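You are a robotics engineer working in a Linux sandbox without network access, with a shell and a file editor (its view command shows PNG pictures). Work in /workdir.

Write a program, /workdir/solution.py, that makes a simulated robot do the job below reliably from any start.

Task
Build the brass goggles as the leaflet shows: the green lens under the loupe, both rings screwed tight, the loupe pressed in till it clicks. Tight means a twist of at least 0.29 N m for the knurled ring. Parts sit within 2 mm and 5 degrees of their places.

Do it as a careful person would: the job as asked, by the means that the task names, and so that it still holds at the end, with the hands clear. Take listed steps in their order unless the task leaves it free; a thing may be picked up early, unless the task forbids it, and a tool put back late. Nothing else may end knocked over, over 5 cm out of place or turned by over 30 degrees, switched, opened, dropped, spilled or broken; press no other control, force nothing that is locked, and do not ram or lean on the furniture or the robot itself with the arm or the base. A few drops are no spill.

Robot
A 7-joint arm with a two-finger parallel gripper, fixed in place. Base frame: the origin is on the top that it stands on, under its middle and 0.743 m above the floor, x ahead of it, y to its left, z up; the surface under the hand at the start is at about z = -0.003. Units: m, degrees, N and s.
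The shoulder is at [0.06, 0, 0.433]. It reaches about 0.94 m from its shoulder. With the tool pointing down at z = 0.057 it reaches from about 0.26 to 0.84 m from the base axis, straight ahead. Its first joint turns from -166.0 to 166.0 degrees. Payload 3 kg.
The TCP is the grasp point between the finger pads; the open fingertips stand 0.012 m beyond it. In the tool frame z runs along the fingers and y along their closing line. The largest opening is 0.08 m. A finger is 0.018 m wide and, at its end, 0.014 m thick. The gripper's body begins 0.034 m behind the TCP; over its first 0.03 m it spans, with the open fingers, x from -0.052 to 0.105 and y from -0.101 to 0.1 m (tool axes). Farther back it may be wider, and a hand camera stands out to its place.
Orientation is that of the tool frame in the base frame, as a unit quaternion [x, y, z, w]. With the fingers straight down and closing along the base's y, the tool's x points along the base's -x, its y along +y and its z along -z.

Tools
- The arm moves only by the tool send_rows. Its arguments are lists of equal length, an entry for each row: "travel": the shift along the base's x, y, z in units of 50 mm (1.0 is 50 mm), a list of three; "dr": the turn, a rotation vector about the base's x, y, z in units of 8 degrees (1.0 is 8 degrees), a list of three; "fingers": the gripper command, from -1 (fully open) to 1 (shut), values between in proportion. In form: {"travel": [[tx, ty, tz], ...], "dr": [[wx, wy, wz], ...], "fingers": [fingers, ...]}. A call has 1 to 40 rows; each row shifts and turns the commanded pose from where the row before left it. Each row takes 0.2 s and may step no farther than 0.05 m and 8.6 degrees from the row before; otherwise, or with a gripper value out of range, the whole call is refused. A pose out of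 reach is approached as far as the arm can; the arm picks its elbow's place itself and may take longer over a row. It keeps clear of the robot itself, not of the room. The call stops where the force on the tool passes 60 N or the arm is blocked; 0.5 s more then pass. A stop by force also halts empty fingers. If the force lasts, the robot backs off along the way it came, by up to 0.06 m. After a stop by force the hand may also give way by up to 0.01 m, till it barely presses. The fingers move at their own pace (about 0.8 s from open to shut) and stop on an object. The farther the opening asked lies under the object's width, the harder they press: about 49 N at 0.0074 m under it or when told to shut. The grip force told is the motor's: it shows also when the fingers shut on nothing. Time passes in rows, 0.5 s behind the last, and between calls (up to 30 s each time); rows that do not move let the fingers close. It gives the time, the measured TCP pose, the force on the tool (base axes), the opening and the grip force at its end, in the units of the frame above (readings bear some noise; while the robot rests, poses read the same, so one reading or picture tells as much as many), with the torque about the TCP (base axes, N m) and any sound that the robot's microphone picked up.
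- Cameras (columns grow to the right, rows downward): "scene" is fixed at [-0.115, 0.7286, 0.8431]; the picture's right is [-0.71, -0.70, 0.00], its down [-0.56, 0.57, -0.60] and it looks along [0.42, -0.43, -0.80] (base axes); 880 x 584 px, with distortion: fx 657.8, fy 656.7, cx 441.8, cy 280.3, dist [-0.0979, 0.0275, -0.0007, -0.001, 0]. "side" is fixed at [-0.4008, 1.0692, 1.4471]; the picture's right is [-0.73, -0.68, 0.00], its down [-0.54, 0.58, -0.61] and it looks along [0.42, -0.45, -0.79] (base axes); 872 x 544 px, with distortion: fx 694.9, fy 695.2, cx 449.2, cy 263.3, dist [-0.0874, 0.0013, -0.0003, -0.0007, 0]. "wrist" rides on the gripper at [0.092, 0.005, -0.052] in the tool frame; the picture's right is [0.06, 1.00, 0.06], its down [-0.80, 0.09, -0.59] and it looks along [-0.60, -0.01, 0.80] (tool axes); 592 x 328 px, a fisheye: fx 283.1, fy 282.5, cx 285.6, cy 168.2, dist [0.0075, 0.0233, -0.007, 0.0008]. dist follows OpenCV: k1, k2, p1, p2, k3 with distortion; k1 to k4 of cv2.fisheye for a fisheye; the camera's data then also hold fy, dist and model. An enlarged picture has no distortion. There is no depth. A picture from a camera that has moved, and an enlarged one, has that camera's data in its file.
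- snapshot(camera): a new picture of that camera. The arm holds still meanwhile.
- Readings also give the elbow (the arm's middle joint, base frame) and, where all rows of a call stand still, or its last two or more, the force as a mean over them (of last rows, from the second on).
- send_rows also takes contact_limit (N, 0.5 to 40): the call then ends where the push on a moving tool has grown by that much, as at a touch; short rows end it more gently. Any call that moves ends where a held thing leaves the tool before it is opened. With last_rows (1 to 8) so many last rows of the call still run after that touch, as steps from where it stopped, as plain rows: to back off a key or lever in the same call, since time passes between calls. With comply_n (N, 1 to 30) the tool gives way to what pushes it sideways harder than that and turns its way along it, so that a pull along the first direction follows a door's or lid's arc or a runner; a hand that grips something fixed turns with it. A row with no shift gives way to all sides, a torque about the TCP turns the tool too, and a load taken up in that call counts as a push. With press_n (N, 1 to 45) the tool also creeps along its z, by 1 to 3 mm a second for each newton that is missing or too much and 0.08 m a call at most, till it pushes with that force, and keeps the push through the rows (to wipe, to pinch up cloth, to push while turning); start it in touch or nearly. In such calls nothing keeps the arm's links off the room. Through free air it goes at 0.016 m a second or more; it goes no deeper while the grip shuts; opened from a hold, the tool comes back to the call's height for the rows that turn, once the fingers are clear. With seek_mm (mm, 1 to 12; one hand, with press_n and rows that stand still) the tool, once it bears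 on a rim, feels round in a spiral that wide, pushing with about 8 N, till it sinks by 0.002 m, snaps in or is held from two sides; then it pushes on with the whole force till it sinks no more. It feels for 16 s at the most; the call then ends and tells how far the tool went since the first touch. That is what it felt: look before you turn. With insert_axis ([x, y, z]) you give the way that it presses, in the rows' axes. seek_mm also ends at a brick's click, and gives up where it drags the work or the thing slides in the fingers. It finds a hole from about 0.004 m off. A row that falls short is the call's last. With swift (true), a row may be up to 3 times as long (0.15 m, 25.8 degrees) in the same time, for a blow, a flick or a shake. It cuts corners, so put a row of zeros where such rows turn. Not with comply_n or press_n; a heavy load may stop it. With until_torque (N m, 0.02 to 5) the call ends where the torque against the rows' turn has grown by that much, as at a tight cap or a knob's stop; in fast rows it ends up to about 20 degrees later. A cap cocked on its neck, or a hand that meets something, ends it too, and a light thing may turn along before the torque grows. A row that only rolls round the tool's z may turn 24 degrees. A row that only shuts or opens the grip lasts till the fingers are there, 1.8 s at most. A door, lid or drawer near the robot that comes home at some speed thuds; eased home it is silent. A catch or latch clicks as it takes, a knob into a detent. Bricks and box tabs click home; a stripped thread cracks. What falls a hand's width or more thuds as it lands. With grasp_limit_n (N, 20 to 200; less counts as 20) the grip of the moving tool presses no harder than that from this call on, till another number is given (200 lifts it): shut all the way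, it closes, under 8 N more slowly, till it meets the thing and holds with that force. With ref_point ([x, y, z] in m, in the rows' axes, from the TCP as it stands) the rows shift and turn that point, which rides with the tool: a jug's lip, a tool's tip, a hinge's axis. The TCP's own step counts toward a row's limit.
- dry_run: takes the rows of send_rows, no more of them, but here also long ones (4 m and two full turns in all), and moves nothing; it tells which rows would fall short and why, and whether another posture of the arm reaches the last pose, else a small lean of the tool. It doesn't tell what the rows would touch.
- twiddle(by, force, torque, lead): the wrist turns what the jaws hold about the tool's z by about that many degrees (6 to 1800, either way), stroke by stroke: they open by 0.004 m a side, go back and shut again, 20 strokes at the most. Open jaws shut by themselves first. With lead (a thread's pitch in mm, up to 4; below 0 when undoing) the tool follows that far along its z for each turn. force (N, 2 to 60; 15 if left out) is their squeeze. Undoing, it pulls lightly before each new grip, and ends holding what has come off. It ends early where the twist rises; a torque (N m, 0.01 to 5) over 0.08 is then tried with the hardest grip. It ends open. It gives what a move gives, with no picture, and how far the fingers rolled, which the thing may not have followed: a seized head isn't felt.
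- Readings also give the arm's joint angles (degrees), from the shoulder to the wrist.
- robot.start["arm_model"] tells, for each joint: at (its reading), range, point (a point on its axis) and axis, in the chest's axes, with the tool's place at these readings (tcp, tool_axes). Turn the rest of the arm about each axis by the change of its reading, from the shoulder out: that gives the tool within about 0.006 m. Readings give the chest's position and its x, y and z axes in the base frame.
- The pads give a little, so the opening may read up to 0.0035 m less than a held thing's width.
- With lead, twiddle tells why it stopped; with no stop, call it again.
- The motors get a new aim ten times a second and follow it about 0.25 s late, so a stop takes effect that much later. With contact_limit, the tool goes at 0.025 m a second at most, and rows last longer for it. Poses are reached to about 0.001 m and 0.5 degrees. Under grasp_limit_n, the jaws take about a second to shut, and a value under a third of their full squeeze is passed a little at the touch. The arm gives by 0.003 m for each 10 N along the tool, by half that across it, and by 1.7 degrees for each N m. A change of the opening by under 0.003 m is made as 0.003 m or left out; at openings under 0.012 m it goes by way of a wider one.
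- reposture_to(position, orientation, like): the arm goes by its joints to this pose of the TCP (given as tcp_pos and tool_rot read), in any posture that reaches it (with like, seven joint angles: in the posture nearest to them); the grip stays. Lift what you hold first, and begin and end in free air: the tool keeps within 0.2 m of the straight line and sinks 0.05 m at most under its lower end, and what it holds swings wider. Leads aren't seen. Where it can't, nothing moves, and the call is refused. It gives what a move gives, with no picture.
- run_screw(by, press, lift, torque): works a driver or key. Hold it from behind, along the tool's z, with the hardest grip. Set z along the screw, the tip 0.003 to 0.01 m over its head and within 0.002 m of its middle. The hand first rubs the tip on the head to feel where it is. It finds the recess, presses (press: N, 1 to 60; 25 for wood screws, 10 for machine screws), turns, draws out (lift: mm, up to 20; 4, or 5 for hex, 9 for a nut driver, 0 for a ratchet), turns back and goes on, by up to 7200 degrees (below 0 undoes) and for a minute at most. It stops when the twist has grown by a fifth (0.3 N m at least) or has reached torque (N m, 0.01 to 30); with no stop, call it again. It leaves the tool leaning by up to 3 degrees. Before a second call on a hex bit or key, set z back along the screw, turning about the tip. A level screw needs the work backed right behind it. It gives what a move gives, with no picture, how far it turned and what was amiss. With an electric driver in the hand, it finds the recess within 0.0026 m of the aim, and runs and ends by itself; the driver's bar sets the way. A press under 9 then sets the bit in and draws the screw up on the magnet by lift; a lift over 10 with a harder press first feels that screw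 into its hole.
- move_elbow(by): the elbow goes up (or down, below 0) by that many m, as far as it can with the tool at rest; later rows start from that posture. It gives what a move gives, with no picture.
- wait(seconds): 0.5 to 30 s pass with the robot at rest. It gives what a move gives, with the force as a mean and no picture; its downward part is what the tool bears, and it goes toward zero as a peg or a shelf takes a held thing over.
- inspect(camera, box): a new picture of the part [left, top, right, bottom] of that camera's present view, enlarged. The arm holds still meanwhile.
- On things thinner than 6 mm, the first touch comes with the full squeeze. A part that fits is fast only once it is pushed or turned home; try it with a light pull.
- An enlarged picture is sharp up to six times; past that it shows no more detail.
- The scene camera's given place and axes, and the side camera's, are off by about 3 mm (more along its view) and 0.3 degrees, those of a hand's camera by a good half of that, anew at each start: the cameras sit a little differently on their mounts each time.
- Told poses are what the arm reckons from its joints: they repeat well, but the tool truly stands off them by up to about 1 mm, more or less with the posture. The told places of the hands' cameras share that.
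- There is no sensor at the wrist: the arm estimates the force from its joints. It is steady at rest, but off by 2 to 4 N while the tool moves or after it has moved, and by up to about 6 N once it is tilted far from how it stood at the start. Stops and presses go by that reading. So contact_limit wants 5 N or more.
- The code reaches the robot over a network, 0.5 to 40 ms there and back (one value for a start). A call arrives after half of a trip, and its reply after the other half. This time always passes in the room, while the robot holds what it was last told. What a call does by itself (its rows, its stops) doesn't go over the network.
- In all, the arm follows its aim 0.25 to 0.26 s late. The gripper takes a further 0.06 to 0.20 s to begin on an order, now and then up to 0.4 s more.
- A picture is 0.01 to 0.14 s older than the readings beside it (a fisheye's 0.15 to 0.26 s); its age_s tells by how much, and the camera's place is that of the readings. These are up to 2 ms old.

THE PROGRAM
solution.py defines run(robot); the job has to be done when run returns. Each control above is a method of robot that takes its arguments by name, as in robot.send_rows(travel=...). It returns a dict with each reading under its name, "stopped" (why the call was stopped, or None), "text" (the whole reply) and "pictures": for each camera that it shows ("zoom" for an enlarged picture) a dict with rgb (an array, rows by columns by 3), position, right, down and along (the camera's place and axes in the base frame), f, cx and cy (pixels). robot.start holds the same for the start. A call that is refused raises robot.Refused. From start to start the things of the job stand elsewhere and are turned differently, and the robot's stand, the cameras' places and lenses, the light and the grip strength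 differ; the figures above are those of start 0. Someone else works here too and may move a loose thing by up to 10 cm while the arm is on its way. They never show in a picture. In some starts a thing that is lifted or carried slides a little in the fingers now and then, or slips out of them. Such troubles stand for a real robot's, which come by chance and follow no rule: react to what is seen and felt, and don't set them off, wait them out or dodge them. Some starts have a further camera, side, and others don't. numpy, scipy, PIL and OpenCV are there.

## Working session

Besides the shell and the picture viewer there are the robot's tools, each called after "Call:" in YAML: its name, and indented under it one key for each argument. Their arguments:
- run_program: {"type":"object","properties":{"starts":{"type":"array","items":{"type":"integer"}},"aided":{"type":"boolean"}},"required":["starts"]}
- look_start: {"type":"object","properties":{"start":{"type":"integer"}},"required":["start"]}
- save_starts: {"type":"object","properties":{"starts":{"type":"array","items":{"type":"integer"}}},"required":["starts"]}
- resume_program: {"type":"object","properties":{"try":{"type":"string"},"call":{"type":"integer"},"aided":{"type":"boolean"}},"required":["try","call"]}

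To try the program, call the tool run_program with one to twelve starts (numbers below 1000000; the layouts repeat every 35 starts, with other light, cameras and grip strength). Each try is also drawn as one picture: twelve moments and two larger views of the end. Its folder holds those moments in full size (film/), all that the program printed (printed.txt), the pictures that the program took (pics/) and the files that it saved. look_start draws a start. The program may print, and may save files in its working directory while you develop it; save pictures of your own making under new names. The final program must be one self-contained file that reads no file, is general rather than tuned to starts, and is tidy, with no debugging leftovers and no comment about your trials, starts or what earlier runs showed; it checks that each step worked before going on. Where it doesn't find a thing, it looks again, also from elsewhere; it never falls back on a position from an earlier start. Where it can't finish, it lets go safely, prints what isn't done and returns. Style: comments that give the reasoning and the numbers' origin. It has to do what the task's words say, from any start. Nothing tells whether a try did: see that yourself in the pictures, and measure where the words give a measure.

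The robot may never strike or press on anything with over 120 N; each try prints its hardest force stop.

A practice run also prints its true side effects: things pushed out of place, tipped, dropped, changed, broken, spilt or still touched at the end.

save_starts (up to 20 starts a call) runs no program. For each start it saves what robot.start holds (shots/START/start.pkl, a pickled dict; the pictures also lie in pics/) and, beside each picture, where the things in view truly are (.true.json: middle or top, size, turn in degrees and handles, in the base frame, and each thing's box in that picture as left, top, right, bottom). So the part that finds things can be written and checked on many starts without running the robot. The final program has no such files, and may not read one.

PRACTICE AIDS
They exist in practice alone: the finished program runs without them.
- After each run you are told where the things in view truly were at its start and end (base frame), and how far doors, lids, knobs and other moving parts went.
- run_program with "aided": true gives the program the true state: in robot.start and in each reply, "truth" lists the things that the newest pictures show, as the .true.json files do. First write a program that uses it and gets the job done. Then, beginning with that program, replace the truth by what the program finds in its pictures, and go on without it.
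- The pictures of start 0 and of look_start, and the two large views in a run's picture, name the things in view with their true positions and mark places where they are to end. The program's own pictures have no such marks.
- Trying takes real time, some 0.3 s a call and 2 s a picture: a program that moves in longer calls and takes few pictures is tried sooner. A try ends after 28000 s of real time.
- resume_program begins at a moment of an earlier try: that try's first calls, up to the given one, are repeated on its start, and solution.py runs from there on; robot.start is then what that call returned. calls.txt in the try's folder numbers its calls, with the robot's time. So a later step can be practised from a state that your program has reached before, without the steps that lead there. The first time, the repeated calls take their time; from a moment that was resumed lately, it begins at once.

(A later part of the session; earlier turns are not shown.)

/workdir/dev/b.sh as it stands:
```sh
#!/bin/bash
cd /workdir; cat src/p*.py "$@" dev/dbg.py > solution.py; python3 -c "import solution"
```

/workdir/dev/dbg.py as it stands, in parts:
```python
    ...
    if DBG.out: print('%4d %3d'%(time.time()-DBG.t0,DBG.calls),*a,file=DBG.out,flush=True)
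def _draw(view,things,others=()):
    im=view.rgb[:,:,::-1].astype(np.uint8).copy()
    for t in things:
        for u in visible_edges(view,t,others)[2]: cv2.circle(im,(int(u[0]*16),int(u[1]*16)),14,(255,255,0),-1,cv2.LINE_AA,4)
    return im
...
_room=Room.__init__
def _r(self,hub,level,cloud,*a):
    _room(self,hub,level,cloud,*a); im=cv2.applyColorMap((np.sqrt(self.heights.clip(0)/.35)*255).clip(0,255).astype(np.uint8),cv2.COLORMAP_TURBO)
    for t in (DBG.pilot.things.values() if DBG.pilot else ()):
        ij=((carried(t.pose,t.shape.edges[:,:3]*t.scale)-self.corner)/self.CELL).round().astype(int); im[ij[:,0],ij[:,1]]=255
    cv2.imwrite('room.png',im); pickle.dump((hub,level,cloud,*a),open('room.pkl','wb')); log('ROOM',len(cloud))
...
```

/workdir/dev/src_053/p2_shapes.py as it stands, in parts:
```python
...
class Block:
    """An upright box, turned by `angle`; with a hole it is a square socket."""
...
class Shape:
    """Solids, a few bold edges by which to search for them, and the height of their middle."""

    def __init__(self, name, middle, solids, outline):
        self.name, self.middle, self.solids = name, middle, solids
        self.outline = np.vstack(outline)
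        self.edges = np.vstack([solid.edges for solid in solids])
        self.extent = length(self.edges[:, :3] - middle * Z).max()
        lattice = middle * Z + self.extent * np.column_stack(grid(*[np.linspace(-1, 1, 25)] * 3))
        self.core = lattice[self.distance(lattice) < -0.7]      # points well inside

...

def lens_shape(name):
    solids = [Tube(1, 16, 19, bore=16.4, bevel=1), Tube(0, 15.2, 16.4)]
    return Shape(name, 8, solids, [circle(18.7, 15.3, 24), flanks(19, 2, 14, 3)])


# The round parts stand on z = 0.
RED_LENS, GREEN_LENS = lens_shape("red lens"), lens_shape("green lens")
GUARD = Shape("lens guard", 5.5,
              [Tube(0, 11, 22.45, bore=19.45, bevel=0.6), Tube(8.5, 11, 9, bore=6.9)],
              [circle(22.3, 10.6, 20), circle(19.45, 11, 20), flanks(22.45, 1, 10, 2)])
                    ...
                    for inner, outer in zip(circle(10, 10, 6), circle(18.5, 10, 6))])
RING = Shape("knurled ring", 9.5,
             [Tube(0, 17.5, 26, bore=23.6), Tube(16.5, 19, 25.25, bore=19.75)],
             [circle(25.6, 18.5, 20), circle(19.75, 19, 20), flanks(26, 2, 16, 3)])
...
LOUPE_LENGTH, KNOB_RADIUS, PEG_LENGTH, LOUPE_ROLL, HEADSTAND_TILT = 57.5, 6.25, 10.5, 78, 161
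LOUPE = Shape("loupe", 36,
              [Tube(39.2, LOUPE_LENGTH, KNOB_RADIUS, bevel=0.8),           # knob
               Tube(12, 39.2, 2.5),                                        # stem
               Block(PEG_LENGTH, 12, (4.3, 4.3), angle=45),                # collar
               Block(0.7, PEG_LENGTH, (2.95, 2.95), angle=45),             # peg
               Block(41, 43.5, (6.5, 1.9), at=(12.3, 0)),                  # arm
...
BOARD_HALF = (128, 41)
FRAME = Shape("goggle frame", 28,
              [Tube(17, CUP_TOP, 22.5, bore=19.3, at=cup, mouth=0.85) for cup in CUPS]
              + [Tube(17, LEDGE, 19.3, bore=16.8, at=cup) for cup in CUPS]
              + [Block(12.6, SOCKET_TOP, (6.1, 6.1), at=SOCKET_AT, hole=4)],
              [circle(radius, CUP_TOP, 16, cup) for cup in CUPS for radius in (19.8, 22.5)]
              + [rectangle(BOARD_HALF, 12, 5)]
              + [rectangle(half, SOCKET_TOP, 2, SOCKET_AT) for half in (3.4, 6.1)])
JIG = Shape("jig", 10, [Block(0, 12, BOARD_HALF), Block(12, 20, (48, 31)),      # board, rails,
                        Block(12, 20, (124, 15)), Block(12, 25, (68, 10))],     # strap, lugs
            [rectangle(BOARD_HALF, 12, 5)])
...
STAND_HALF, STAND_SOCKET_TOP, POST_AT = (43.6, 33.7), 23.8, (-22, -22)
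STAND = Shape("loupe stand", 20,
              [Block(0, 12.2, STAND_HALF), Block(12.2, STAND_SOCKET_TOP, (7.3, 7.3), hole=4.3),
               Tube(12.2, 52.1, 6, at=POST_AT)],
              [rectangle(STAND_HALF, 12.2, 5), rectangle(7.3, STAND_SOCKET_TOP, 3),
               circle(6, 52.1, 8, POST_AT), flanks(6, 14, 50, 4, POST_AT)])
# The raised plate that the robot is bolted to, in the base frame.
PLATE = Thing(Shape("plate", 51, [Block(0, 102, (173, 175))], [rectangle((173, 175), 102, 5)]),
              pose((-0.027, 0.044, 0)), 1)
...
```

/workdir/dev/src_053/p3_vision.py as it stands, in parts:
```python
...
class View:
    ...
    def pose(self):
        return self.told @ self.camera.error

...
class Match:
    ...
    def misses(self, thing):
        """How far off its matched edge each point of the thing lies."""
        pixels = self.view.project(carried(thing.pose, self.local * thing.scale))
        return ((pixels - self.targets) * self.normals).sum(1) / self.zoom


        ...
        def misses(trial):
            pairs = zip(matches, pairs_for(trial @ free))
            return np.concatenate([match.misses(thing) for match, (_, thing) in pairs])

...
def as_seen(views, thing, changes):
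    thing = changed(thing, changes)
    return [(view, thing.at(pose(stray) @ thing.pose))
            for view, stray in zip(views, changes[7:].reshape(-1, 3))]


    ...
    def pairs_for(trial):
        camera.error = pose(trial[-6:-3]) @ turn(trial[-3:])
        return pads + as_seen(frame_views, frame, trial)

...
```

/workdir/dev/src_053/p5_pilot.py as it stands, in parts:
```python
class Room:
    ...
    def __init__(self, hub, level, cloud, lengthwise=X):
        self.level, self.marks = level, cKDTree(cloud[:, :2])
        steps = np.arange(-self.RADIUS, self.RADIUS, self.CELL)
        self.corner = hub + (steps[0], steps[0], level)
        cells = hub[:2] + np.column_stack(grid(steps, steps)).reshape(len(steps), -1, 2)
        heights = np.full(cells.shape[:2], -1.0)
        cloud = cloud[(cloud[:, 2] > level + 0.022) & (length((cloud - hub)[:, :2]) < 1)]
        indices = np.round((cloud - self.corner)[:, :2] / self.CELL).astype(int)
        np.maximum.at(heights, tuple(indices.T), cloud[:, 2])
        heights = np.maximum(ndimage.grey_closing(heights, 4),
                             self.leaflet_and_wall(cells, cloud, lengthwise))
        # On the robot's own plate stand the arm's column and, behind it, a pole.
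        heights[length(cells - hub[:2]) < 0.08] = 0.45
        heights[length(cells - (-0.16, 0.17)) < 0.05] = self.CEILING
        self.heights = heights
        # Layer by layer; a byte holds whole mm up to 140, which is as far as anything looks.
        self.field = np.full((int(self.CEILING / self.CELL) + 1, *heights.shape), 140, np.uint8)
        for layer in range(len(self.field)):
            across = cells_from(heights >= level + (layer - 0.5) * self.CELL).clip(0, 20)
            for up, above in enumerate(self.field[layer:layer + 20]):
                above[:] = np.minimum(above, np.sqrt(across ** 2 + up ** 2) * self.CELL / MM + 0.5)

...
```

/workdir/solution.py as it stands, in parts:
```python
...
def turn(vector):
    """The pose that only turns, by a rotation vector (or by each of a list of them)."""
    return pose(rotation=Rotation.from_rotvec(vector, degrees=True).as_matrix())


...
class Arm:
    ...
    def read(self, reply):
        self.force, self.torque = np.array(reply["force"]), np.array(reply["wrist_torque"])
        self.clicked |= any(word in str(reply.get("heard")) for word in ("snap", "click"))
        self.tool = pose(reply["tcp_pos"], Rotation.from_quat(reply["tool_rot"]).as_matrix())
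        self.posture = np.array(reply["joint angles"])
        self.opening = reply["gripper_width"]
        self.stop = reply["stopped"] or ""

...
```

```bash
cd /workdir && sed -n 185,530p src/p3_vision.py
```

```text
    return pose(middle + changes[..., :3]) @ turn(changes[..., 3:6]) @ pose(-middle) @ thing.pose


def freedom(across=0.0, up=0.0, tilt=0.0, spin=0.0, size=0.0):
    """How far a guess may be off: mm across and up, degrees of tilt and spin, share of size."""
    return np.array([across * MM, across * MM, up * MM, tilt, tilt, spin, size])


def polish(views, thing, outline, spread, slack):
    """Improves a rough guess by random trials that narrow down; gives (score, thing)."""
    for narrowing in 0.65 ** np.arange(6):
        changes = RANDOM.normal(size=(300, 7)) * spread * narrowing
        changes[0] = 0
        places, sizes = nudged(thing, changes), thing.size * (1 + changes[:, 6])
        scores = outline_scores(views, outline, places, sizes, slack * max(narrowing, 0.3))
        thing = Thing(thing.shape, places[scores.argmax()], sizes[scores.argmax()])
    return scores.max(), thing


def visible_edges(view, thing, others):
    """Which of a thing's edge samples this view shows; their points, pixels and normals."""
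    edges = thing.shape.edges
    directions = edges[:, 3:6] @ thing.pose[:3, :3].T
    points = view.on_surface(carried(thing.pose, edges[:, :3] * thing.scale), directions,
                             edges[:, 6] * thing.scale)
    steps = np.r_[0, 0.3, 0.6, 1:12, 12:70:2] * MM
    paths = points[:, None] + steps[:, None] * unit(view.pose[:3, 3] - points)[:, None]
    shown = np.ones(len(points), bool) if thing.shape is PAD else view.sees(points)
    for blocker in (thing, *others):
        shown[shown] = blocker.distance(paths[shown]).min(1) > -0.08 * MM
    points, pixels = points[shown], view.project(points[shown])
    along = unit(view.project(points + MM * directions[shown]) - pixels)
    return shown, points, pixels, along[:, ::-1] * (1, -1)


class Match:
    """For each visible edge point of a thing, the nearest clear edge in a view."""

    def __init__(self, view, thing, others, slack):
        _, points, pixels, self.normals = visible_edges(view, thing, others)
        self.view, self.local = view, thing.local(points)
        self.zoom = view.pixels_per_metre(thing.middle)
        window = max(slack * self.zoom, 2.5)
        offsets = np.arange(-window - 1.5, window + 1.6, 0.5)
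        across = pixels[:, None] + offsets[:, None] * self.normals[:, None]
        along = (self.normals[:, ::-1] * (1, -1))[:, None]
        profile = np.mean([sample(view.rgb, across + k * along) for k in (-1.5, 0, 1.5)], 0)
        step = length(profile[:, 4:] - profile[:, :-4])
        peak = (step[:, 1:-1] >= step[:, 2:]) & (step[:, 1:-1] >= step[:, :-2])
        contrast = step[:, 1:-1] / (profile[:, 3:-3].mean(-1) + 20)
        clear = peak * contrast ** 2 / (contrast ** 2 + 0.06 ** 2)
        best = (clear * np.exp(-(offsets[3:-3] / window) ** 2)).argmax(1)
        self.targets = pixels + offsets[3:-3][best, None] * self.normals
        self.weights = clear[np.arange(len(best)), best]

    def misses(self, thing):
        """How far off its matched edge each point of the thing lies."""
        pixels = self.view.project(carried(thing.pose, self.local * thing.scale))
        return ((pixels - self.targets) * self.normals).sum(1) / self.zoom


def settle(pairs_for, spread, slack, others=(), given=None):
    """Finds the changes at which the (view, thing) pairs of pairs_for(changes) lie on their
    edges: robust least squares, in a window that narrows from `slack` to a third of a mm.
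    Edges are matched anew in each round, unless matches are `given`. Gives the changes and
    the share of edge points that found an edge."""
    free = np.diag(spread)[spread > 0]
    amounts = np.zeros(len(free))
    for window in np.r_[np.geomspace(slack, 0.35 * MM, 7), 0.35 * MM]:
        matches = given or [Match(*pair, others, window) for pair in pairs_for(amounts @ free)]
        clear = np.concatenate([match.weights for match in matches])

        def misses(trial):
            pairs = zip(matches, pairs_for(trial @ free))
            return np.concatenate([match.misses(thing) for match, (_, thing) in pairs])

        noise = max(window / 4, 0.1 * MM)
        now = misses(amounts)
        slopes = np.array([misses(amounts + step) - now for step in np.eye(len(free)) / 100]) * 100
        change = np.zeros(len(free))
        for _ in range(4):
            # Neighbouring points err alike, so that about ten of them count as one.
            weights = clear / (noise ** 2 + (now + change @ slopes) ** 2) / 10
            change = -np.linalg.solve(slopes * weights @ slopes.T + np.eye(len(free)),
                                      slopes * weights @ now + amounts)
        amounts = amounts + change
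    found = (clear > 0.4) & (np.abs(misses(amounts)) < 0.25 * MM)
    return amounts @ free, found.sum() / max(len(found), 40)


def changed(thing, changes):
    return Thing(thing.shape, nudged(thing, changes), thing.size * (1 + changes[6]))


def with_strays(spread, views):
    """The arm's told poses stray by up to 1 mm with its posture, so that each of several views
    gets a shift of its own, behind the thing's seven changes."""
    return np.r_[spread, np.full(3 * len(views), 0.5 * MM * (len(views) > 1))]


def as_seen(views, thing, changes):
    thing = changed(thing, changes)
    return [(view, thing.at(pose(stray) @ thing.pose))
            for view, stray in zip(views, changes[7:].reshape(-1, 3))]


def fit(views, guess, spread, others=(), tries=12):
    """Lays a thing exactly on its edges; gives (share of edges found, thing). Edges that lie
    close together trap the fit, so it begins afresh until most of them are found."""
    others = [other for other in others if other.distance(guess.middle) < 0.07]
    shown = np.any([visible_edges(view, guess, others)[0] for view in views], 0)
    if shown.sum() < 20:
        return 0, guess
    outline = guess.shape.edges[shown][::shown.sum() // 120 + 1]
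    best_share, best, start = 0, guess, guess
    for attempt in range(tries):
        changes, share = settle(lambda trial: as_seen(views, start, trial),
                                with_strays(spread, views), 1.2 * MM, others)
        if share > best_share:
            best_share, best = share, changed(start, changes)
        if best_share > 0.9 - 0.02 * attempt:
            break
        if attempt % 2:
            start = changed(best, RANDOM.normal(size=7) * np.minimum(spread, freedom(1, 1, 2, 2)))
        else:
            start = polish(views, guess, outline, spread, np.clip(spread[0], MM, 3 * MM))[1]
    return best_share, best


def plausible(views, thing, others):
    """Edges alone can deceive: a fit may lie on or in another thing, or on the wrong lens."""
    core = carried(thing.pose, thing.shape.core * thing.scale)
    for other in others:
        same = other.shape is thing.shape and length(other.middle - thing.middle) < 8 * MM
        if same or (other.distance(core) < 0).mean() > 1 / 3:
            return False
    # The red lens shows some three times as much red as green, the green one half as much.
    red, green, _ = np.mean([sample(view.rgb, view.project(core)) for view in views], (0, 1))
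    return thing.shape is not (GREEN_LENS if red > 1.4 * green else RED_LENS)


def calibrate(camera, pad_views, frame_views, frame):
    """Finds the camera's error on its bracket together with the frame's pose and size. The
    pads, whose place on the tool is known, fix its shift; the frame's views fix its turn."""
    pads = [(view, Thing(PAD, view.tool @ pose(side * (view.opening / 2 + PAD_HALF * MM) * Y), 1))
            for view, side in zip(pad_views, (-1, 1))]
    # Each view is fitted by itself first, which tells surely which edge is which.
    frames = [(view, fit([view], frame, freedom(1.5, 1.5, 0.2, 0.3))[1]) for view in frame_views]
    matches = [Match(*pair, (), 0.35 * MM) for pair in pads + frames] if frames else None

    def pairs_for(trial):
        camera.error = pose(trial[-6:-3]) @ turn(trial[-3:])
        return pads + as_seen(frame_views, frame, trial)

    # The stated error is a good half of 3 mm (more along the view) and of 0.3 degrees.
    spread = np.r_[with_strays(freedom(3, 3, 0, 2, 0.03), frame_views),
                   1.7 * MM, 1.7 * MM, 3 * MM, 0.17, 0.17, 0.17]
    changes, share = settle(pairs_for, spread, 5 * MM, given=matches)
    pairs_for(changes)
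    return share, changed(frame, changes)


def ranged_edges(view, neighbours, pixels):
    """Points in space for a view's edge pixels: each is tried, with the colours to both its
    sides, at every distance along its ray against the neighbouring views."""
    angle = np.radians(bearing(view.edges_at(pixels, 1))) / 2
    trio = [pixels + k * np.c_[-np.sin(angle), np.cos(angle)] for k in (-2, 0, 2)]
    rays = np.stack([view.rays(each) for each in trio], 1)
    own = np.log(np.stack([sample(view.rgb, each) for each in trio], 1)[:, None] + 20)
    own -= own.mean((2, 3), keepdims=True)
    eye = view.pose[:3, 3]
    farthest = np.minimum((eye[2] + 0.04) / -rays[:, 1, 2], 1.2)
    ranges = 1 / np.linspace(1 / 0.2, 1 / farthest, 150).T
    points = eye + ranges[..., None, None] * rays[:, None]
    tolerance = 0.3 * np.abs(own[:, :, 0] - own[:, :, 2]).mean(-1) + 0.01
    votes = np.zeros(ranges.shape)
    for other in neighbours:
        there = other.project(points)
        seen = np.log(sample(other.rgb, there) + 20)
        unlike = np.abs(seen - seen.mean((2, 3), keepdims=True) - own).mean((2, 3))
        votes += (1 - unlike / tolerance).clip(0) * sample(other.valid, there[:, :, 1])
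    return points[np.arange(len(points)), votes.argmax(1), 1][votes.max(1) > 0.9]


def edge_cloud(views):
    """Points on the edges of whatever stands on the bench; a point is kept if three views
    come to it, each by itself."""
    eyes, clouds = np.array([view.pose[:3, 3] for view in views]), []
    for view, eye in zip(views, eyes):
        rows, columns = np.nonzero(cv2.Canny(view.rgb, 25, 50)
                                   * cv2.erode(view.valid, np.ones((9, 9))))
        pixels = np.c_[columns, rows][::len(rows) // 3000 + 1].astype(float)
        pixels = pixels[view.rays(pixels)[:, 2] < -0.25]
        neighbours = [views[index] for index in length(eyes - eye).argsort()[1:6]]
        clouds.append(np.vstack([np.zeros((0, 3))]
                                + [ranged_edges(view, neighbours, pixels[first:first + 100])
                                   for first in range(0, len(pixels), 100)]))
    points = np.vstack(clouds)
    near = 0.012 * cKDTree(eyes).query(points)[0]
    return points[sum(cKDTree(cloud).query(points, distance_upper_bound=near.max())[0] < near
                      for cloud in clouds) >= 3]


class Plan:
    """A square of the bench, divided into cells, in which to search."""
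    CELL = 2 * MM

    def __init__(self, centre, radius):
        self.steps = np.arange(0, 2 * radius, self.CELL)
        self.corner = centre - (radius, radius, 0)

    def points(self, rows, columns, heights=0):
        return self.corner + np.stack(np.meshgrid(self.steps[rows], self.steps[columns], heights,
                                                  indexing="ij"), -1)

    def lookup(self, cells, points):
        return sample(cells, (points - self.corner)[..., 1::-1] / self.CELL)

    def relief(self, things):
        """How high the things stand over each cell."""
        heights = np.zeros((len(self.steps),) * 2, np.float32)
        layers = np.arange(1, 60, 2) * MM
        for thing in things:
            rows, columns = (np.flatnonzero(np.abs(self.steps - at) < thing.extent)
                             for at in (thing.middle - self.corner)[:2])
            tops = ((thing.distance(self.points(rows, columns, layers)) < 0) * layers).max(-1)
            heights[np.ix_(rows, columns)] = np.maximum(heights[np.ix_(rows, columns)], tops)
        return heights

    def patches(self, shape, known):
        """The cells that a shape may cover."""
        return np.ones((len(self.steps),) * 2, bool)


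class ColourPlan(Plan):
    """A plan with the bench's colours as from straight above, merged from several views."""

    def __init__(self, centre, radius, views):
        super().__init__(centre, radius)
        every = np.arange(len(self.steps))
        strips = [self.merged(views, self.points(rows, every, 8 * MM)[:, :, 0])
                  for rows in np.array_split(every, 30)]
        tint, count = (np.concatenate(each) for each in zip(*strips))
        # What most views show is mostly grey bench, which gives the light's and the camera's cast.
        self.cast = np.median(tint[count > 0.7 * count.max()], 0)
        self.tint = np.where(count[..., None] > 0, tint - self.cast, 0)

    @staticmethod
    def merged(views, points):
        """The median tint at each point, and how many views look down on it."""
        layers = []
        for view in views:
            tint = tint_of(sample(view.rgb, view.project(points)))
            shown = view.sees(points) & (unit(points - view.pose[:3, 3])[..., 2] < -0.55)
            layers.append(np.where(shown[..., None], tint, np.inf))
        layers = np.sort(layers, 0)
        count = np.isfinite(layers[..., 0]).sum(0)
        middles = np.stack([(count - 1).clip(0) // 2, count // 2])[..., None]
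        return np.take_along_axis(layers, middles, 0).mean(0), count

    def patches(self, shape, known):
        """The cells in or beside patches of the shape's colour that no known thing accounts
        for; only the long loupe comes to lie across low things."""
        mask = has_colour(self.tint, shape)
        taken = self.relief([each for each in known if shape is not LOUPE or each.shape is JIG])
        # Patches over 13 cm across are boxes or floor; the widest thing sought measures 9 cm.
        core = cells_from(~mask) * self.CELL > 0.065
        mask &= (cells_from(core) * self.CELL > 0.065) & (cells_from(taken > 0) > 4)
        return cells_from(mask) <= 2


def resting_turns(shape, thorough):
    """The orientations in which a shape may lie, and which of them need a prop."""
    if shape is LOUPE:
        tilts = (0, 60, 75, 90, 103, 120) if thorough else (75, 90, 103)
        spins = np.outer((-1, 1), (52, LOUPE_ROLL, 100, 125) if thorough else LOUPE_ROLL)
        heading, tilt, spin = np.hstack([grid(np.arange(0, 360, 12), *each)
                                         for each in ((tilts, spins), (HEADSTAND_TILT, 180))])
        propped = (tilt != HEADSTAND_TILT) & ((tilt != 90) | (np.abs(spin) != LOUPE_ROLL))
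    elif shape in ROUND:
        tilts = (15, 30, 45, 65, 90) if thorough else 90
        heading, tilt, spin = (np.r_[0, each] for each in grid(np.arange(0, 360, 18), tilts, 0))
        propped = tilt % 90 > 0
    else:
        heading, tilt, spin = grid(np.arange(0, 360, 7.5), 0, 0)
        propped = tilt > 0
    return turn(np.outer(heading, Z)) @ turn(np.outer(tilt, -Y)) @ turn(np.outer(spin, Z)), propped


def resting_poses(plan, shape, size, known, step, thorough):
    """Yields, tile by tile, the poses at which a shape would lie within its patches of the
    plan, on the bench or on the known things."""
    turns, propped = resting_turns(shape, thorough)
    turns = turns @ pose(-shape.middle * size * MM * Z)
    outline = carried(turns, shape.outline[::3, :3] * size * MM)
    body = carried(turns, shape.edges[:, :3] * size * MM)
    bare = -body[..., 2].min(1) if shape is LOUPE or shape in ROUND else -turns[:, 2, 3]
    body = body[:, ::body.shape[1] // 24]
    patches, relief = plan.patches(shape, known), plan.relief(known)
    # Between two steps a thing may just catch on a narrow top, or just miss it.
    bounds = [blur(relief, np.ones((4, 4))) for blur in (cv2.erode, cv2.dilate)]
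    cells = np.argwhere(cells_from(patches) <= (12 if shape in ROUND else 2))
    cells = cells[(cells % round(step / plan.CELL) == 0).all(1)]
    tiles = cells * plan.CELL // min(0.1, step * np.sqrt(10000 / len(turns))) @ (1, 1000)
    for tile in np.unique(tiles):
        spots = plan.corner + cells[tiles == tile] @ (X, Y) * plan.CELL
        inside = plan.lookup(patches.view(np.uint8), spots[:, None, None] + outline).mean(-1)
        spot, way = np.nonzero(inside > 0.7)
        under = [plan.lookup(bound, spots[spot, None] + body[way]) for bound in bounds]
        low, high = (np.maximum((each - body[way, :, 2]).max(1), bare[way]) for each in under)
        heights = low[:, None] + np.arange(0, 0.04, step)
        possible = (under[1].max(1) > 0) | ~propped[way]
        index, layer = np.nonzero(possible[:, None] & (heights < high[:, None] + step / 2))
        if len(index):
            yield pose(spots[spot[index]] + np.outer(heights[index, layer], Z)) @ turns[way[index]]


def nearest_views(views, point):
    around = point + 0.02 * np.array([X, -X, Y, -Y])
    return sorted(views, key=lambda view: length(view.pose[:3, 3] - point)
                  - view.sees(around).mean())[:4]


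def search(views, plan, shape, size, spread, known=(), count=4, thorough=False):
    """Guesses where a shape lies, as (score, thing), the best first."""
    step = (6 if shape in (FRAME, STAND) else 4) * MM
    slack, finds = 0.8 * step, [(np.zeros((0, 4, 4)), [])]
    for places in resting_poses(plan, shape, size, known, step, thorough):
        near = nearest_views(views, places[:, :3, 3].mean(0))
        hasty = outline_scores(near[:2], shape.outline[::2], places, size, slack)
        places = places[hasty.argsort()[-200:]]
        finds.append((places, outline_scores(near, shape.outline, places, size, slack)))
    places, scores = (np.concatenate(each) for each in zip(*finds))
    middles = carried(places, [shape.middle * size * MM * Z])[:, 0]
    guesses = []
    while len(guesses) < count and scores.max(initial=0) > 0.1:
        best = scores.argmax()
        guesses.append(polish(nearest_views(views, middles[best]), Thing(shape, places[best], size),
                              shape.outline, spread, slack))
        alike = np.flatnonzero(length(middles - middles[best]) < (0.008 if thorough else 0.03))
        if shape not in ROUND:
            alike = alike[length(turn_between(places[alike], places[best])) < 60]
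        elif thorough:
            alike = alike[angle_between(places[alike, :3, 2], places[best, :3, 2]) < 35]
        scores[alike] = 0
    return sorted(guesses, key=lambda guess: -guess[0])
```

```bash
cd /workdir && cp -r src dev/src_063 && python3 - <<'E'
import re
def rep(f,*pairs):
    s=open(f).read()
    for a,b in zip(pairs[::2],pairs[1::2]):
        assert a in s,(f,a)
        s=s.replace(a,b)
    open(f,'w').write(s)
rep('src/p3_vision.py','by random trials that','by random nudges that','misses(trial)','misses(values)','pairs_for(trial @ free)','pairs_for(values @ free)',
 'lambda trial: as_seen(views, start, trial)','lambda values: as_seen(views, start, values)','def pairs_for(trial)','def pairs_for(values)',
 'pose(trial[-6:-3]) @ turn(trial[-3:])','pose(values[-6:-3]) @ turn(values[-3:])','frame, trial)','frame, values)')
rep('src/p5_pilot.py','        self.heights = heights\n','')
rep('src/p2_shapes.py','def __init__(self, name, middle, solids, outline):\n        self.name, self.middle, self.solids = name, middle, solids',
 'def __init__(self, middle, solids, outline):\n        self.middle, self.solids = middle, solids',
 'def lens_shape(name):','def lens_shape():','Shape(name, 8,','Shape(8,','lens_shape("red lens"), lens_shape("green lens")','lens_shape(), lens_shape()',
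 'Shape("lens guard", ','Shape(','Shape("knurled ring", ','Shape(','Shape("loupe", ','Shape(','Shape("goggle frame", ','Shape(',
 'JIG = Shape("jig", 10, [Block(0, 12, BOARD_HALF), Block(12, 20, (48, 31)),      # board, rails,\n                        Block(12, 20, (124, 15)), Block(12, 25, (68, 10))],     # strap, lugs',
 'JIG = Shape(10,\n            [Block(0, 12, BOARD_HALF), Block(12, 20, (48, 31)),          # board, rails,\n             Block(12, 20, (124, 15)), Block(12, 25, (68, 10))],         # strap, lugs',
 'Shape("loupe stand", ','Shape(','Shape("plate", ','Shape(',
 '# The round parts stand on z = 0.','# The round parts stand on z = 0; the two lenses differ only in colour.')
rep('dev/dbg.py',"def _draw(","for _s,_n in ((RED_LENS,'red lens'),(GREEN_LENS,'green lens'),(GUARD,'lens guard'),(RING,'knurled ring'),(LOUPE,'loupe'),(FRAME,'goggle frame'),(JIG,'jig'),(STAND,'loupe stand'),(PLATE.shape,'plate')): _s.name=_n\ndef _draw(",
 "_room(self,hub,level,cloud,*a); im=","_room(self,hub,level,cloud,*a); self.heights=(self.field==0).sum(0)*self.CELL; im=")
E
cat src/p*.py > solution.py && python3 -c "import solution" && awk 'length>100' solution.py | wc -l; python3 -m pyflakes solution.py 2>&1 | head; grep -n -i "trial\|start [0-9]\|debug\|earlier\|open(" solution.py; sed -n 1,184p src/p3_vision.py
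```

```text
python3.13: No module named pyflakes
# ---------------------------------------------------------------------------------------
# Seeing
# ---------------------------------------------------------------------------------------

RANDOM = np.random.default_rng(0)

# Hue is the bearing of (log R/G, log G/B) taken against the bench: red is near 10, copper 35,
# brass 70 and green 145, and the boards range from pink to olive. The third figure is the
# least length of that vector; the lenses' is near 1, the copper guards' under 0.6.
COLOURS = {RED_LENS: (-25, 35, 0.62), GREEN_LENS: (115, 175, 0.3), GUARD: (10, 58, 0.12),
           RING: (52, 100, 0.15), LOUPE: (45, 100, 0.12), FRAME: (-10, 105, 0.12),
           STAND: (-10, 105, 0.12)}


def tint_of(rgb):
    return -np.diff(np.log(rgb + np.float32(10)))


def has_colour(tint, shape):
    first_hue, last_hue, strength = COLOURS[shape]
    return (length(tint) > strength) & (bearing(tint) > first_hue) & (bearing(tint) < last_hue)


def camera_pose(picture):
    axes = np.transpose([picture["right"], picture["down"], picture["along"]])
    return pose(picture["position"], Rotation.from_matrix(axes).as_matrix())


def sample(image, pixels, outside=0):
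    """The image's values at (column, row) positions."""
    flat = pixels.astype(np.float32).clip(-9, 9999).reshape(-1, 2)
    table = np.pad(flat, ((0, 1024 - len(flat) % 1024), (0, 0))).reshape(-1, 1024, 2)
    values = cv2.remap(image, table, None, cv2.INTER_LINEAR, borderValue=(outside,) * 3)
    values = values.reshape((-1,) + image.shape[2:])[:len(flat)].astype(np.float32)
    return values.reshape(pixels.shape[:-1] + image.shape[2:])


def cells_from(mask):
    """Each cell's distance from the nearest one that is set."""
    return cv2.distanceTransform((~mask).astype(np.uint8), cv2.DIST_L2, cv2.DIST_MASK_PRECISE)


class Camera:
    """The hand camera: its fisheye lens, its told place on the tool, and that place's error."""

    def __init__(self, picture, tool):
        self.lens = picture
        self.size = np.array(picture["rgb"].shape[1::-1])
        self.mount = inverse(tool) @ camera_pose(picture)
        self.error = pose()
        self.hand = hand_balls(self.mount[:3, 3])

    def pixels(self, rays):
        """Where rays, given in the camera's frame, show in a plain picture."""
        lens = self.lens
        angle = np.arctan2(length(rays[..., :2]), rays[..., 2])
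        angle = angle * np.polyval(np.r_[lens["dist"][::-1], 1], angle ** 2)
        return (unit(rays[..., :2]) * angle[..., None] * (lens["f"], lens["fy"])
                + (lens["cx"], lens["cy"]))

    def straightened(self, picture):
        """A plain picture as a pinhole camera would have taken it."""
        half = (self.size * (0.75, 0.8)).astype(int)
        columns, rows = np.meshgrid(np.arange(-half[0], half[0]), np.arange(-half[1], half[1]))
        source = self.pixels(np.dstack([columns, rows, np.full(rows.shape, picture["f"])]))
        rgb = cv2.remap(picture["rgb"], source.astype(np.float32), None, cv2.INTER_CUBIC,
                        borderMode=cv2.BORDER_REPLICATE)
        covered = ((source > 1) & (source < self.size - 2)).all(-1)
        return dict(picture, rgb=rgb, cx=half[0], cy=half[1], covered=covered)

    def box(self, tool, point, radius):
        """The part of the plain picture that shows a ball."""
        centre = carried(inverse(tool @ self.mount), point)
        around = unit(np.column_stack(grid(*[(-1, 0, 1)] * 3)).astype(float))
        pixels = self.pixels(centre + radius * around)
        low = np.clip(pixels.min(0), 0, self.size - 40)
        return np.r_[low, np.clip(pixels.max(0), low + 40, self.size)].astype(int).tolist()


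class View:
    """A pinhole picture of the hand camera, with the hand itself masked out."""
    SMOOTHING = 0.8     # pixels, against the grain

    def __init__(self, camera, picture, opening):
        self.camera, self.told, self.opening = camera, camera_pose(picture), opening
        self.tool = self.told @ inverse(camera.mount)
        self.focal, self.centre = picture["f"], np.array([picture["cx"], picture["cy"]])
        self.rgb = cv2.GaussianBlur(picture["rgb"], (0, 0), self.SMOOTHING)
        self.valid = picture.get("covered", np.ones(self.rgb.shape[:2])).astype(np.uint8)
        hand = np.vstack([finger_balls(opening), camera.hand[camera.hand[:, 2] > -45 * MM]])
        centres = carried(self.tool, hand[:, :3])
        depths = carried(inverse(self.pose), centres)[:, 2]
        for pixel, radius in zip(self.project(centres), (hand[:, 3] + MM) * self.focal / depths):
            cv2.circle(self.valid, tuple(int(value) for value in pixel), int(radius) + 1, 0, -1)
        self.fields, self.from_known = {}, np.inf

    def without(self, things):
        """A copy in which these things' edges don't count, so that no other can borrow them."""
        view, drawn = copy.copy(self), np.zeros_like(self.valid)
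        for thing in things:
            _, _, pixels, normals = visible_edges(self, thing, ())
            along = normals[:, ::-1] * (1, -1) * 2 * MM * self.pixels_per_metre(thing.middle)
            dashes = np.stack([pixels - along, pixels + along], 1).round().astype(np.int32)
            cv2.polylines(drawn, list(dashes), False, 1)
        view.fields, view.from_known = {}, cells_from(drawn > 0).clip(0, 255).astype(np.uint8)
        return view

    def only(self, shape, cast):
        """A copy in which all that hasn't a shape's colour is blanked out."""
        view, kept = copy.copy(self), has_colour(tint_of(self.rgb) - cast, shape)
        view.fields, view.rgb = {}, self.rgb * cv2.medianBlur(kept.astype(np.uint8), 5)[..., None]
        return view

    @property
    def pose(self):
        return self.told @ self.camera.error

    def project(self, points):
        lens = pose(rotation=np.column_stack([self.focal * X, self.focal * Y, (*self.centre, 1)]))
        local = carried(lens @ inverse(self.pose), points)
        depth = np.maximum(local[..., 2], MM)
        return np.stack([local[..., 0] / depth, local[..., 1] / depth], -1)

    def rays(self, pixels):
        flat = (pixels - self.centre) / self.focal
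        return unit(np.c_[flat, np.ones(len(flat))]) @ self.pose[:3, :3].T

    def pixels_per_metre(self, point):
        return self.focal / max(carried(inverse(self.pose), point)[2], 0.03)

    def sees(self, points):
        return sample(self.valid, self.project(points)) > 0.99

    def on_surface(self, points, directions, radii):
        """Edge samples with the rods' flanks moved to where this view has them."""
        sideways = unit(np.cross(directions, points - self.pose[:3, 3]))
        return points + radii[..., None] * sideways

    def edges_at(self, pixels, blur):
        """Each pixel's edge as a vector at twice the edge's angle, so that light-to-dark and
        dark-to-light agree. Its length nears 1 for any clear edge, however strong."""
        blur = max(round(blur), self.SMOOTHING + 0.01)
        if blur not in self.fields:
            image = cv2.GaussianBlur(np.sqrt(self.rgb, dtype=np.float32), (0, 0),
                                     np.sqrt(blur ** 2 - self.SMOOTHING ** 2))
            down, right = np.gradient(np.moveaxis(image, -1, 0).copy(), axis=(1, 2))
            field = np.dstack([(down ** 2 - right ** 2).sum(0), -2 * (down * right).sum(0)])
            faint = (0.35 / (blur + 0.7)) ** 2           # a step of about 10 grey levels
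            counted = self.valid * (self.from_known > 1.5 * blur + 1)
            field *= (counted / (length(field) + faint))[..., None]
            self.fields[blur] = (128.5 + 127 * field).astype(np.uint8)      # bytes save memory
        return (sample(self.fields[blur], pixels, outside=128) - 128) / 127


def outline_scores(views, outline, places, size, slack):
    """How well an outline lies on edges of the views at each pose: 1 at best, about 0 by
    chance. An edge within `slack` of the outline still counts."""
    scores, batches = [], len(places) * len(outline) // 20000 + 1
    scales = np.broadcast_to(size * MM, len(places))[:, None]
    for batch, scale in zip(np.array_split(places, batches), np.array_split(scales, batches)):
        points = carried(batch, outline[:, :3] * scale[..., None])
        directions = carried(pose(rotation=batch[:, :3, :3]), outline[:, 3:6])
        middles = points.mean(1)
        total, seen = np.zeros((2, len(batch)))
        for view in views:
            shown = view.sees(middles)
            if not shown.any():
                continue
            along = directions[shown]
            surface = view.on_surface(points[shown], along, outline[:, 6] * scale[shown])
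            pixels = view.project(surface)
            x, y = np.moveaxis(unit(view.project(surface + MM * along) - pixels), -1, 0)
            blur = 0.6 * slack * view.pixels_per_metre(middles[shown].mean(0))
            field = view.edges_at(pixels, blur)
            total[shown] += (field[..., 0] * (x * x - y * y) + field[..., 1] * 2 * x * y).mean(1)
            seen[shown] += sample(view.valid, pixels).mean(1)
        scores.append(total / np.maximum(seen, min(len(views), 3) * 0.8))
    return np.concatenate(scores)


def nudged(thing, changes):
    """The thing's pose shifted along, and turned about, base axes through its middle."""
    middle = thing.middleTraceback (most recent call last):
  File "<string>", line 1, in <module>
    import solution
  File "/workdir/solution.py", line 289, in <module>
    PAD = Shape("pad", 0, [Block(-5.6, 9.6, (8.85, PAD_HALF))], [rectangle((8.85, PAD_HALF), -5.6, 4)])
TypeError: Shape.__init__() takes 4 positional arguments but 5 were given
```

```bash
cd /workdir && cat src/p4_arm.py; tail -n +50 src/p5_pilot.py
```

```text
# ---------------------------------------------------------------------------------------
# The robot
# ---------------------------------------------------------------------------------------

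ROW_SHIFT, ROW_TURN, ROW_TIME, MOST_ROWS = 0.05, 8.0, 0.2, 40    # send_rows' units and limit
TOUCH = 7       # N; the arm's force reading alone wanders by up to 4


class Chain:
    """The arm's kinematics, from robot.start["arm_model"]; postures come in stacks."""

    def __init__(self, start):
        model = start["arm_model"]
        chest = pose(start["chest position"], np.transpose(start["chest axes"]))
        self.at = np.array(model["at"])
        self.low, self.high = np.transpose(model["range"])
        self.points = carried(chest, model["point"])
        self.axes = unit(np.array(model["axis"]) @ chest[:3, :3].T)
        axes = Rotation.from_matrix(np.transpose(model["tool_axes"])).as_matrix()
        self.tool = chest @ pose(model["tcp"], axes)

    def forward(self, postures):
        """The tool's poses, and a point on each joint's axis and that axis."""
        link = pose(np.zeros((len(postures), 3)))
        points, axes = [], []
        for point, axis, change in zip(self.points, self.axes, (postures - self.at).T):
            points.append(link[:, :3, :3] @ point + link[:, :3, 3])
            axes.append(link[:, :3, :3] @ axis)
            link = link @ pose(point) @ turn(np.outer(change, axis)) @ pose(-point)
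        return link @ self.tool, np.stack(points, 1), np.stack(axes, 1)

    def solve(self, postures, goals, rounds, spare=False):
        """Postures that reach the goals by the least change, as the robot's own rows do, and
        whether they do. With `spare` the free elbow also draws the joints off their limits."""
        postures = np.array(np.broadcast_to(postures, (len(goals), 7)))
        middle, half = (self.high + self.low) / 2, (self.high - self.low) / 2
        for left in range(rounds, -1, -1):
            tools, points, axes = self.forward(postures)
            error = np.c_[(goals - tools)[:, :3, 3], np.radians(turn_between(tools, goals))]
            if not left:
                return postures, length(error) < 0.5 * MM
            rates = np.concatenate([np.cross(axes, tools[:, None, :3, 3] - points), axes], -1)
            jacobian = np.swapaxes(rates, 1, 2)
            wish = np.zeros(postures.shape + (1,))
            if spare and left > 5:
                off = (postures - middle) / half
                wish[..., 0] = -0.25 * off ** 7 - 0.15 * off * [0, 0, 1, 0, 0, 0, 0]
            damped = jacobian @ rates + 1e-4 * np.eye(6)
            step = wish + rates @ np.linalg.solve(damped, error[..., None] - jacobian @ wish)
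            step = np.degrees(step[..., 0])
            step /= np.maximum(1, np.abs(step).max(1, keepdims=True) / 20)
            postures = np.clip(postures + step, self.low, self.high)

    def margin(self, postures):
        """How far each posture's tightest joint is from its limit."""
        return np.minimum(postures - self.low, self.high - postures).min(-1)

    def arm_balls(self, postures):
        """Balls over the forearm and the wrist's housing, in the base frame."""
        _, points, axes = self.forward(postures)
        elbow, wrist = points[:, 3], points[:, 5]
        centres = [elbow] + [wrist - back * axes[:, 4] for back in np.linspace(0, 0.36, 7)]
        centres += [wrist - back * axes[:, 4] + out * axes[:, 5]
                    for back, out in ((0, 0.07), (0.06, 0.06), (0.12, 0.04))]
        centres = np.stack(centres, 1)
        return np.concatenate([centres, np.full(centres.shape[:2] + (1,), 0.06)], -1)


class Arm:
    """Sends the robot's calls and keeps its newest readings."""

    def __init__(self, robot):
        self.robot = robot
        self.chain = Chain(robot.start)
        self.clicked = False
        self.read(robot.start)
        self.aim = self.tool            # the commanded pose, from which rows count
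        self.asked = self.opening       # the opening asked

    def read(self, reply):
        self.force, self.torque = np.array(reply["force"]), np.array(reply["wrist_torque"])
        self.clicked |= any(word in str(reply.get("heard")) for word in ("snap", "click"))
        self.tool = pose(reply["tcp_pos"], Rotation.from_quat(reply["tool_rot"]).as_matrix())
        self.posture = np.array(reply["joint angles"])
        self.opening = reply["gripper_width"]
        self.stop = reply["stopped"] or ""

    def call(self, name, **arguments):
        """Runs a control after which the commanded pose is where the tool stands."""
        self.read(getattr(self.robot, name)(**arguments))
        self.aim = self.tool
        if "left the tool" in self.stop:
            raise Setback("the part slipped out of the fingers")

    def rows(self, count, shift=np.zeros(3), spin=np.zeros(3), **options):
        fingers = float(np.clip(1 - 2 * self.asked / FULL_OPENING, -1, 1))
        self.call("send_rows", travel=[(shift / count / ROW_SHIFT).tolist()] * count,
                  dr=[(spin / count / ROW_TURN).tolist()] * count, fingers=[fingers] * count,
                  **options)

    def line(self, goal, speed=0.06, **options):
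        """Moves the tool straight to a pose; tells whether it got there without a stop."""
        shift, spin = (goal - self.aim)[:3, 3], turn_between(self.aim, goal)
        count = max(length(shift) / (speed * ROW_TIME), length(spin) / ROW_TURN, 1)
        self.rows(int(min(np.ceil(count), MOST_ROWS)), shift, spin, **options)
        if not self.stop:
            self.aim = goal
        return not self.stop

    def feel(self, goal):
        """Creeps toward a pose until something is in the way; tells how far short it stays."""
        unloaded = self.force
        if not self.line(goal, 0.008, contact_limit=TOUCH):
            # The arm draws back from a touch by some 2 mm, and a part that only caught on a
            # chamfer slides on; so it goes on in steps, by the force read at rest.
            way = (goal - self.aim)[:3, 3]
            steps = int(length(way) / (1.2 * MM)) + 1
            for _ in range(steps):
                self.shift(way / steps)
                if (unloaded - self.force) @ unit(way) > TOUCH:
                    break
            self.line(self.tool)
        return length((goal - self.tool)[:3, 3])

    def wiggle(self):
        """Feels round with a light push down, so that a part caught on a rim slips in."""
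        self.rows(3, press_n=8, seek_mm=3, insert_axis=(-Z).tolist())

    def shift(self, vector, **options):
        return self.line(pose(vector) @ self.aim, **options)

    def roll(self, angle):
        """Turns the downward tool clockwise; tells the torque against that."""
        self.line(self.aim @ turn(angle * Z))
        return self.torque[2]

    def jaws(self, opening, **options):
        aim, self.asked = self.aim, min(opening, FULL_OPENING)
        self.rows(2, **options)
        self.aim = aim

    def swing(self, posture):
        """Moves by the joints, in legs short enough to follow the path that was checked; a leg
        that the robot refuses is halved. Tells whether it got there."""
        first = self.posture
        legs = int(np.abs((posture - first)[:6]).max() // 50) + 1
        waypoints = list(np.linspace(posture, first, legs + 1)[:-1])
        while waypoints:
            goal = self.chain.forward(waypoints[-1][None])[0][0]
            try:
                self.call("reposture_to", position=goal[:3, 3].tolist(),
                          orientation=Rotation.from_matrix(goal[:3, :3]).as_quat().tolist(),
                          like=waypoints[-1].tolist())
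            except self.robot.Refused:
                if length(waypoints[-1] - first) < 10:
                    return False
                waypoints.append((waypoints[-1] + first) / 2)
                continue
            if self.stop:
                raise Setback(f"the arm stopped on its way: {self.stop}")
            self.aim, first = goal, waypoints.pop()
        return True

    def rest(self):
        """Lets the arm settle, for a picture is up to a quarter of a second old."""
        self.read(self.robot.wait(seconds=0.5))
        behind = (plane - ridge - 0.05) / length(slope)
        wall = behind > np.maximum(*(askew * (cells @ sideways - end) for end in (first, last)))
        return np.where(wall, self.CEILING, np.minimum(paper, ridge))

    def distance(self, points):
        x, y, z = np.moveaxis((points - self.corner) / self.CELL, -1, 0)
        return ndimage.map_coordinates(self.field, (z, x, y), float, order=1, mode="nearest") * MM


def unease(gap, comfort):
    """A cost that grows from 0 at a comfortable gap to 1 at none."""
    return (1 - gap / comfort).clip(0) ** 2


class Pilot:
    """Chooses among poses of the tool and brings the arm there without touching anything."""

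    def __init__(self, arm, camera, things):
        self.arm, self.chain, self.hand, self.things = arm, arm.chain, camera.hand, things
        self.hub = self.chain.points[0] * (1, 1, 0)
        self.room = Room(self.hub, 0, np.zeros((0, 3)))
        self.held = None        # the thing in the fingers, with its pose in the tool frame
        self.whim = 0           # chance's share in a choice, lest one that failed be made again

    def gap(self, centres, radii, floor=0.0):
        """For each set of balls, its least distance from the room and the known things."""
        # The map is good to about 4 mm.
        gaps = np.minimum(self.room.distance(centres) - 4 * MM,
                          centres[..., 2] - self.room.level - floor)
        for thing in (PLATE, *self.things.values()):
            near = length(centres - thing.middle) < thing.extent + radii + 0.03
            gaps[near] = np.minimum(gaps[near], thing.distance(centres[near]))
        return (gaps - radii).min(-1)

    def tool_gap(self, tools, parts, floor=0.0):
        return np.concatenate([self.gap(carried(batch, parts[:, :3]), parts[:, 3], floor)
                               for batch in np.array_split(tools, len(tools) // 200 + 1)])

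    def arm_gap(self, postures):
        parts = self.chain.arm_balls(postures)
        return self.gap(parts[..., :3], parts[..., 3])

    def weigh(self, goals, costs, backs, openings):
        """Adds to each goal's cost for crowding and for awkward joints, on a straight way in
        from `backs` behind it. Gives the costs, infinite where the hand or the arm doesn't
        fit, and the postures from which to go in. A cost of 1 is a mild dislike."""
        costs = np.array(np.broadcast_to(costs, len(goals)), float)
        ways = [pose(share * backs) @ goals for share in (0, 0.15, 0.4, 0.7, 1)]
        fingers = np.vstack([finger_balls(opening) for opening in openings])
        for parts, floor, least, comfort in ((self.hand, 0, 2, 30), (fingers, -1, 0.3, 6)):
            gaps = np.where(np.isfinite(costs), comfort, 0.0)
            for tools in ways:
                live = gaps > least
                gaps[live] = np.minimum(gaps[live], self.tool_gap(tools[live], parts, floor) / MM)
            costs += np.where(gaps > least, 4 * unease(gaps, comfort), np.inf)
        live = np.argsort(costs)[:min(np.isfinite(costs).sum(), 160)]
        best, postures = np.full(len(goals), np.inf), np.zeros((len(goals), 7))
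        outward = bearing(goals[live, :3, 3] - self.hub)
        seeds = [np.outer(outward, np.eye(7)[0]) + (0, 20, 0, 130, twist, 40, roll)
                 for twist, roll in itertools.product((-80, 0, 80), (-135, 45))]
        for seed in [self.arm.posture, *seeds] if len(live) else ():
            outer, reached = self.chain.solve(seed, ways[-1][live], 35, spare=True)
            inner, inside = self.chain.solve(outer, goals[live], 6)
            margin = np.minimum(self.chain.margin(outer), self.chain.margin(inner))
            gaps = np.minimum(self.arm_gap(outer), self.arm_gap(inner))
            trip = np.abs(outer - self.arm.posture) @ (1, 1, 1, 1, 1, 1, 0.5) / 150
            total = costs[live] + 3 * unease(margin, 20) + 3 * unease(gaps, 0.04) + trip
            better = reached & inside & (margin > 2) & (gaps > 5 * MM) & (total < best[live])
            best[live[better]], postures[live[better]] = total[better], outer[better]
        return best, postures

    def roll_room(self, goals, postures):
        """How far the tool can roll either way from each goal, up to 85 degrees."""
        room = np.full(len(goals), 85)
        for way in (-1, 1):
            rolled = postures
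            for roll in range(5, 90, 10):
                tools = goals @ turn(way * roll * Z)
                rolled, reached = self.chain.solve(rolled, tools, 6)
                gaps = np.minimum(self.tool_gap(tools, self.hand), self.arm_gap(rolled))
                free = reached & (self.chain.margin(rolled) > 3) & (gaps > 5 * MM)
                room = np.where(free, room, room.clip(0, max(roll - 10, 0)))
        return room

    def travel_gap(self, postures):
        """The least gap round the arm, the hand and its load in each posture. They also stay
        as high as a loose part stands, in case one has been moved into the way."""
        parts = [self.hand, finger_balls(self.arm.opening)]
        if self.held:
            points = self.held.points()[::5]
            parts.append(np.c_[points, np.zeros(len(points))])
        tools = self.chain.forward(postures)[0]
        return np.minimum(self.tool_gap(tools, np.vstack(parts), 0.02), self.arm_gap(postures))

    def route(self, posture):
        """A clear chain of postures to this one, or None. Low ways are tried first, so that what
        slips out doesn't fall far; then ever wilder ones: higher, nearer the hub, with more
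        stops and with the elbow anyhow."""
        ends = np.array([self.arm.posture, posture])
        end_gaps, best_gain, best = self.travel_gap(ends), 0.15 * MM, None
        ways = [(2, 0, 0), (2, 0.11, 0), (4, 0.11, 0), (2, 0.16, 0), (4, 0.16, 0), (2, 0.24, 0)]
        for count, height, wild in ways + [(4, 0.11, wild) for wild in np.linspace(0.3, 1, 30)]:
            seeds = np.linspace(*ends, count)
            tools = self.chain.forward(seeds)[0]
            spokes = (tools[:, :3, 3] - self.hub) * (1, 1, 0)
            higher, inward = wild * RANDOM.random((2, count, 1))
            shifts = ((height + 0.3 * higher - tools[:, 2, 3:]).clip(0) * Z
                      + inward * (0.38 * unit(spokes) - spokes))
            vias, reached = self.chain.solve(RANDOM.normal(seeds, 15 * wild), pose(shifts) @ tools,
                                             25, spare=wild > 0.6)
            stops = [ends[0], *vias[reached & (length(shifts) > 5 * MM)], ends[1]]
            path = np.vstack([np.linspace(first, last, int(np.abs(last - first).max() / 1.5) + 5)
                              for first, last in zip(stops, stops[1:])])
            # 12 mm are wanted. From an end that has less, the gap has to grow with each degree
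            # of the way; half a mm is ample.
            gaps = self.travel_gap(path)
            gains = (gaps[:, None] - end_gaps + MM) / (length(path[:, None] - ends) + 0.1)
            gain = gains[gaps < 12 * MM].max(1).min(initial=MM)
            if gain > best_gain:
                best_gain, best = gain, stops[1:]
            if gain > MM / 2:
                break
        return best

    def reach(self, goals, costs, backs=np.zeros(3), openings=None):
        """Goes to `backs` behind the best of the goals, and tells which one that is."""
        costs = costs + self.whim * RANDOM.random(len(goals))
        costs, postures = self.weigh(goals, costs, backs, openings or [self.arm.opening])
        for index in np.argsort(costs)[:min(np.isfinite(costs).sum(), 8)]:
            stops = self.route(postures[index])
            if stops and all(self.arm.swing(stop) for stop in stops):
                return index
        raise NoRoom("the hand finds no room there")
```

```bash
cd /workdir && sed -i 's/Shape("pad", /Shape(/' src/p2_shapes.py && sed -i "s/(PLATE.shape,'plate'))/(PLATE.shape,'plate'),(PAD,'pad'))/" dev/dbg.py && grep -n 'Shape(' src/*.py && cat src/p*.py > solution.py && python3 -c "import solution" && echo imported; awk 'length>100' solution.py | wc -l;  grep -n -i "trial\|start [0-9]\|debug\|earlier\|open(\|\.name" solution.py; md5sum solution.py
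```

```text
src/p2_shapes.py:134:    return Shape(8, solids, [circle(18.7, 15.3, 24), flanks(19, 2, 14, 3)])
src/p2_shapes.py:139:GUARD = Shape(5.5,
src/p2_shapes.py:144:RING = Shape(9.5,
src/p2_shapes.py:153:LOUPE = Shape(36,
src/p2_shapes.py:168:FRAME = Shape(28,
src/p2_shapes.py:175:JIG = Shape(10,
src/p2_shapes.py:182:STAND = Shape(20,
src/p2_shapes.py:189:PLATE = Thing(Shape(51, [Block(0, 102, (173, 175))], [rectangle((173, 175), 102, 5)]),
src/p2_shapes.py:194:PAD = Shape(0, [Block(-5.6, 9.6, (8.85, PAD_HALF))], [rectangle((8.85, PAD_HALF), -5.6, 4)])
imported
0
2aae929f4c39cd71357c0bb7f370a4c0  solution.py
```

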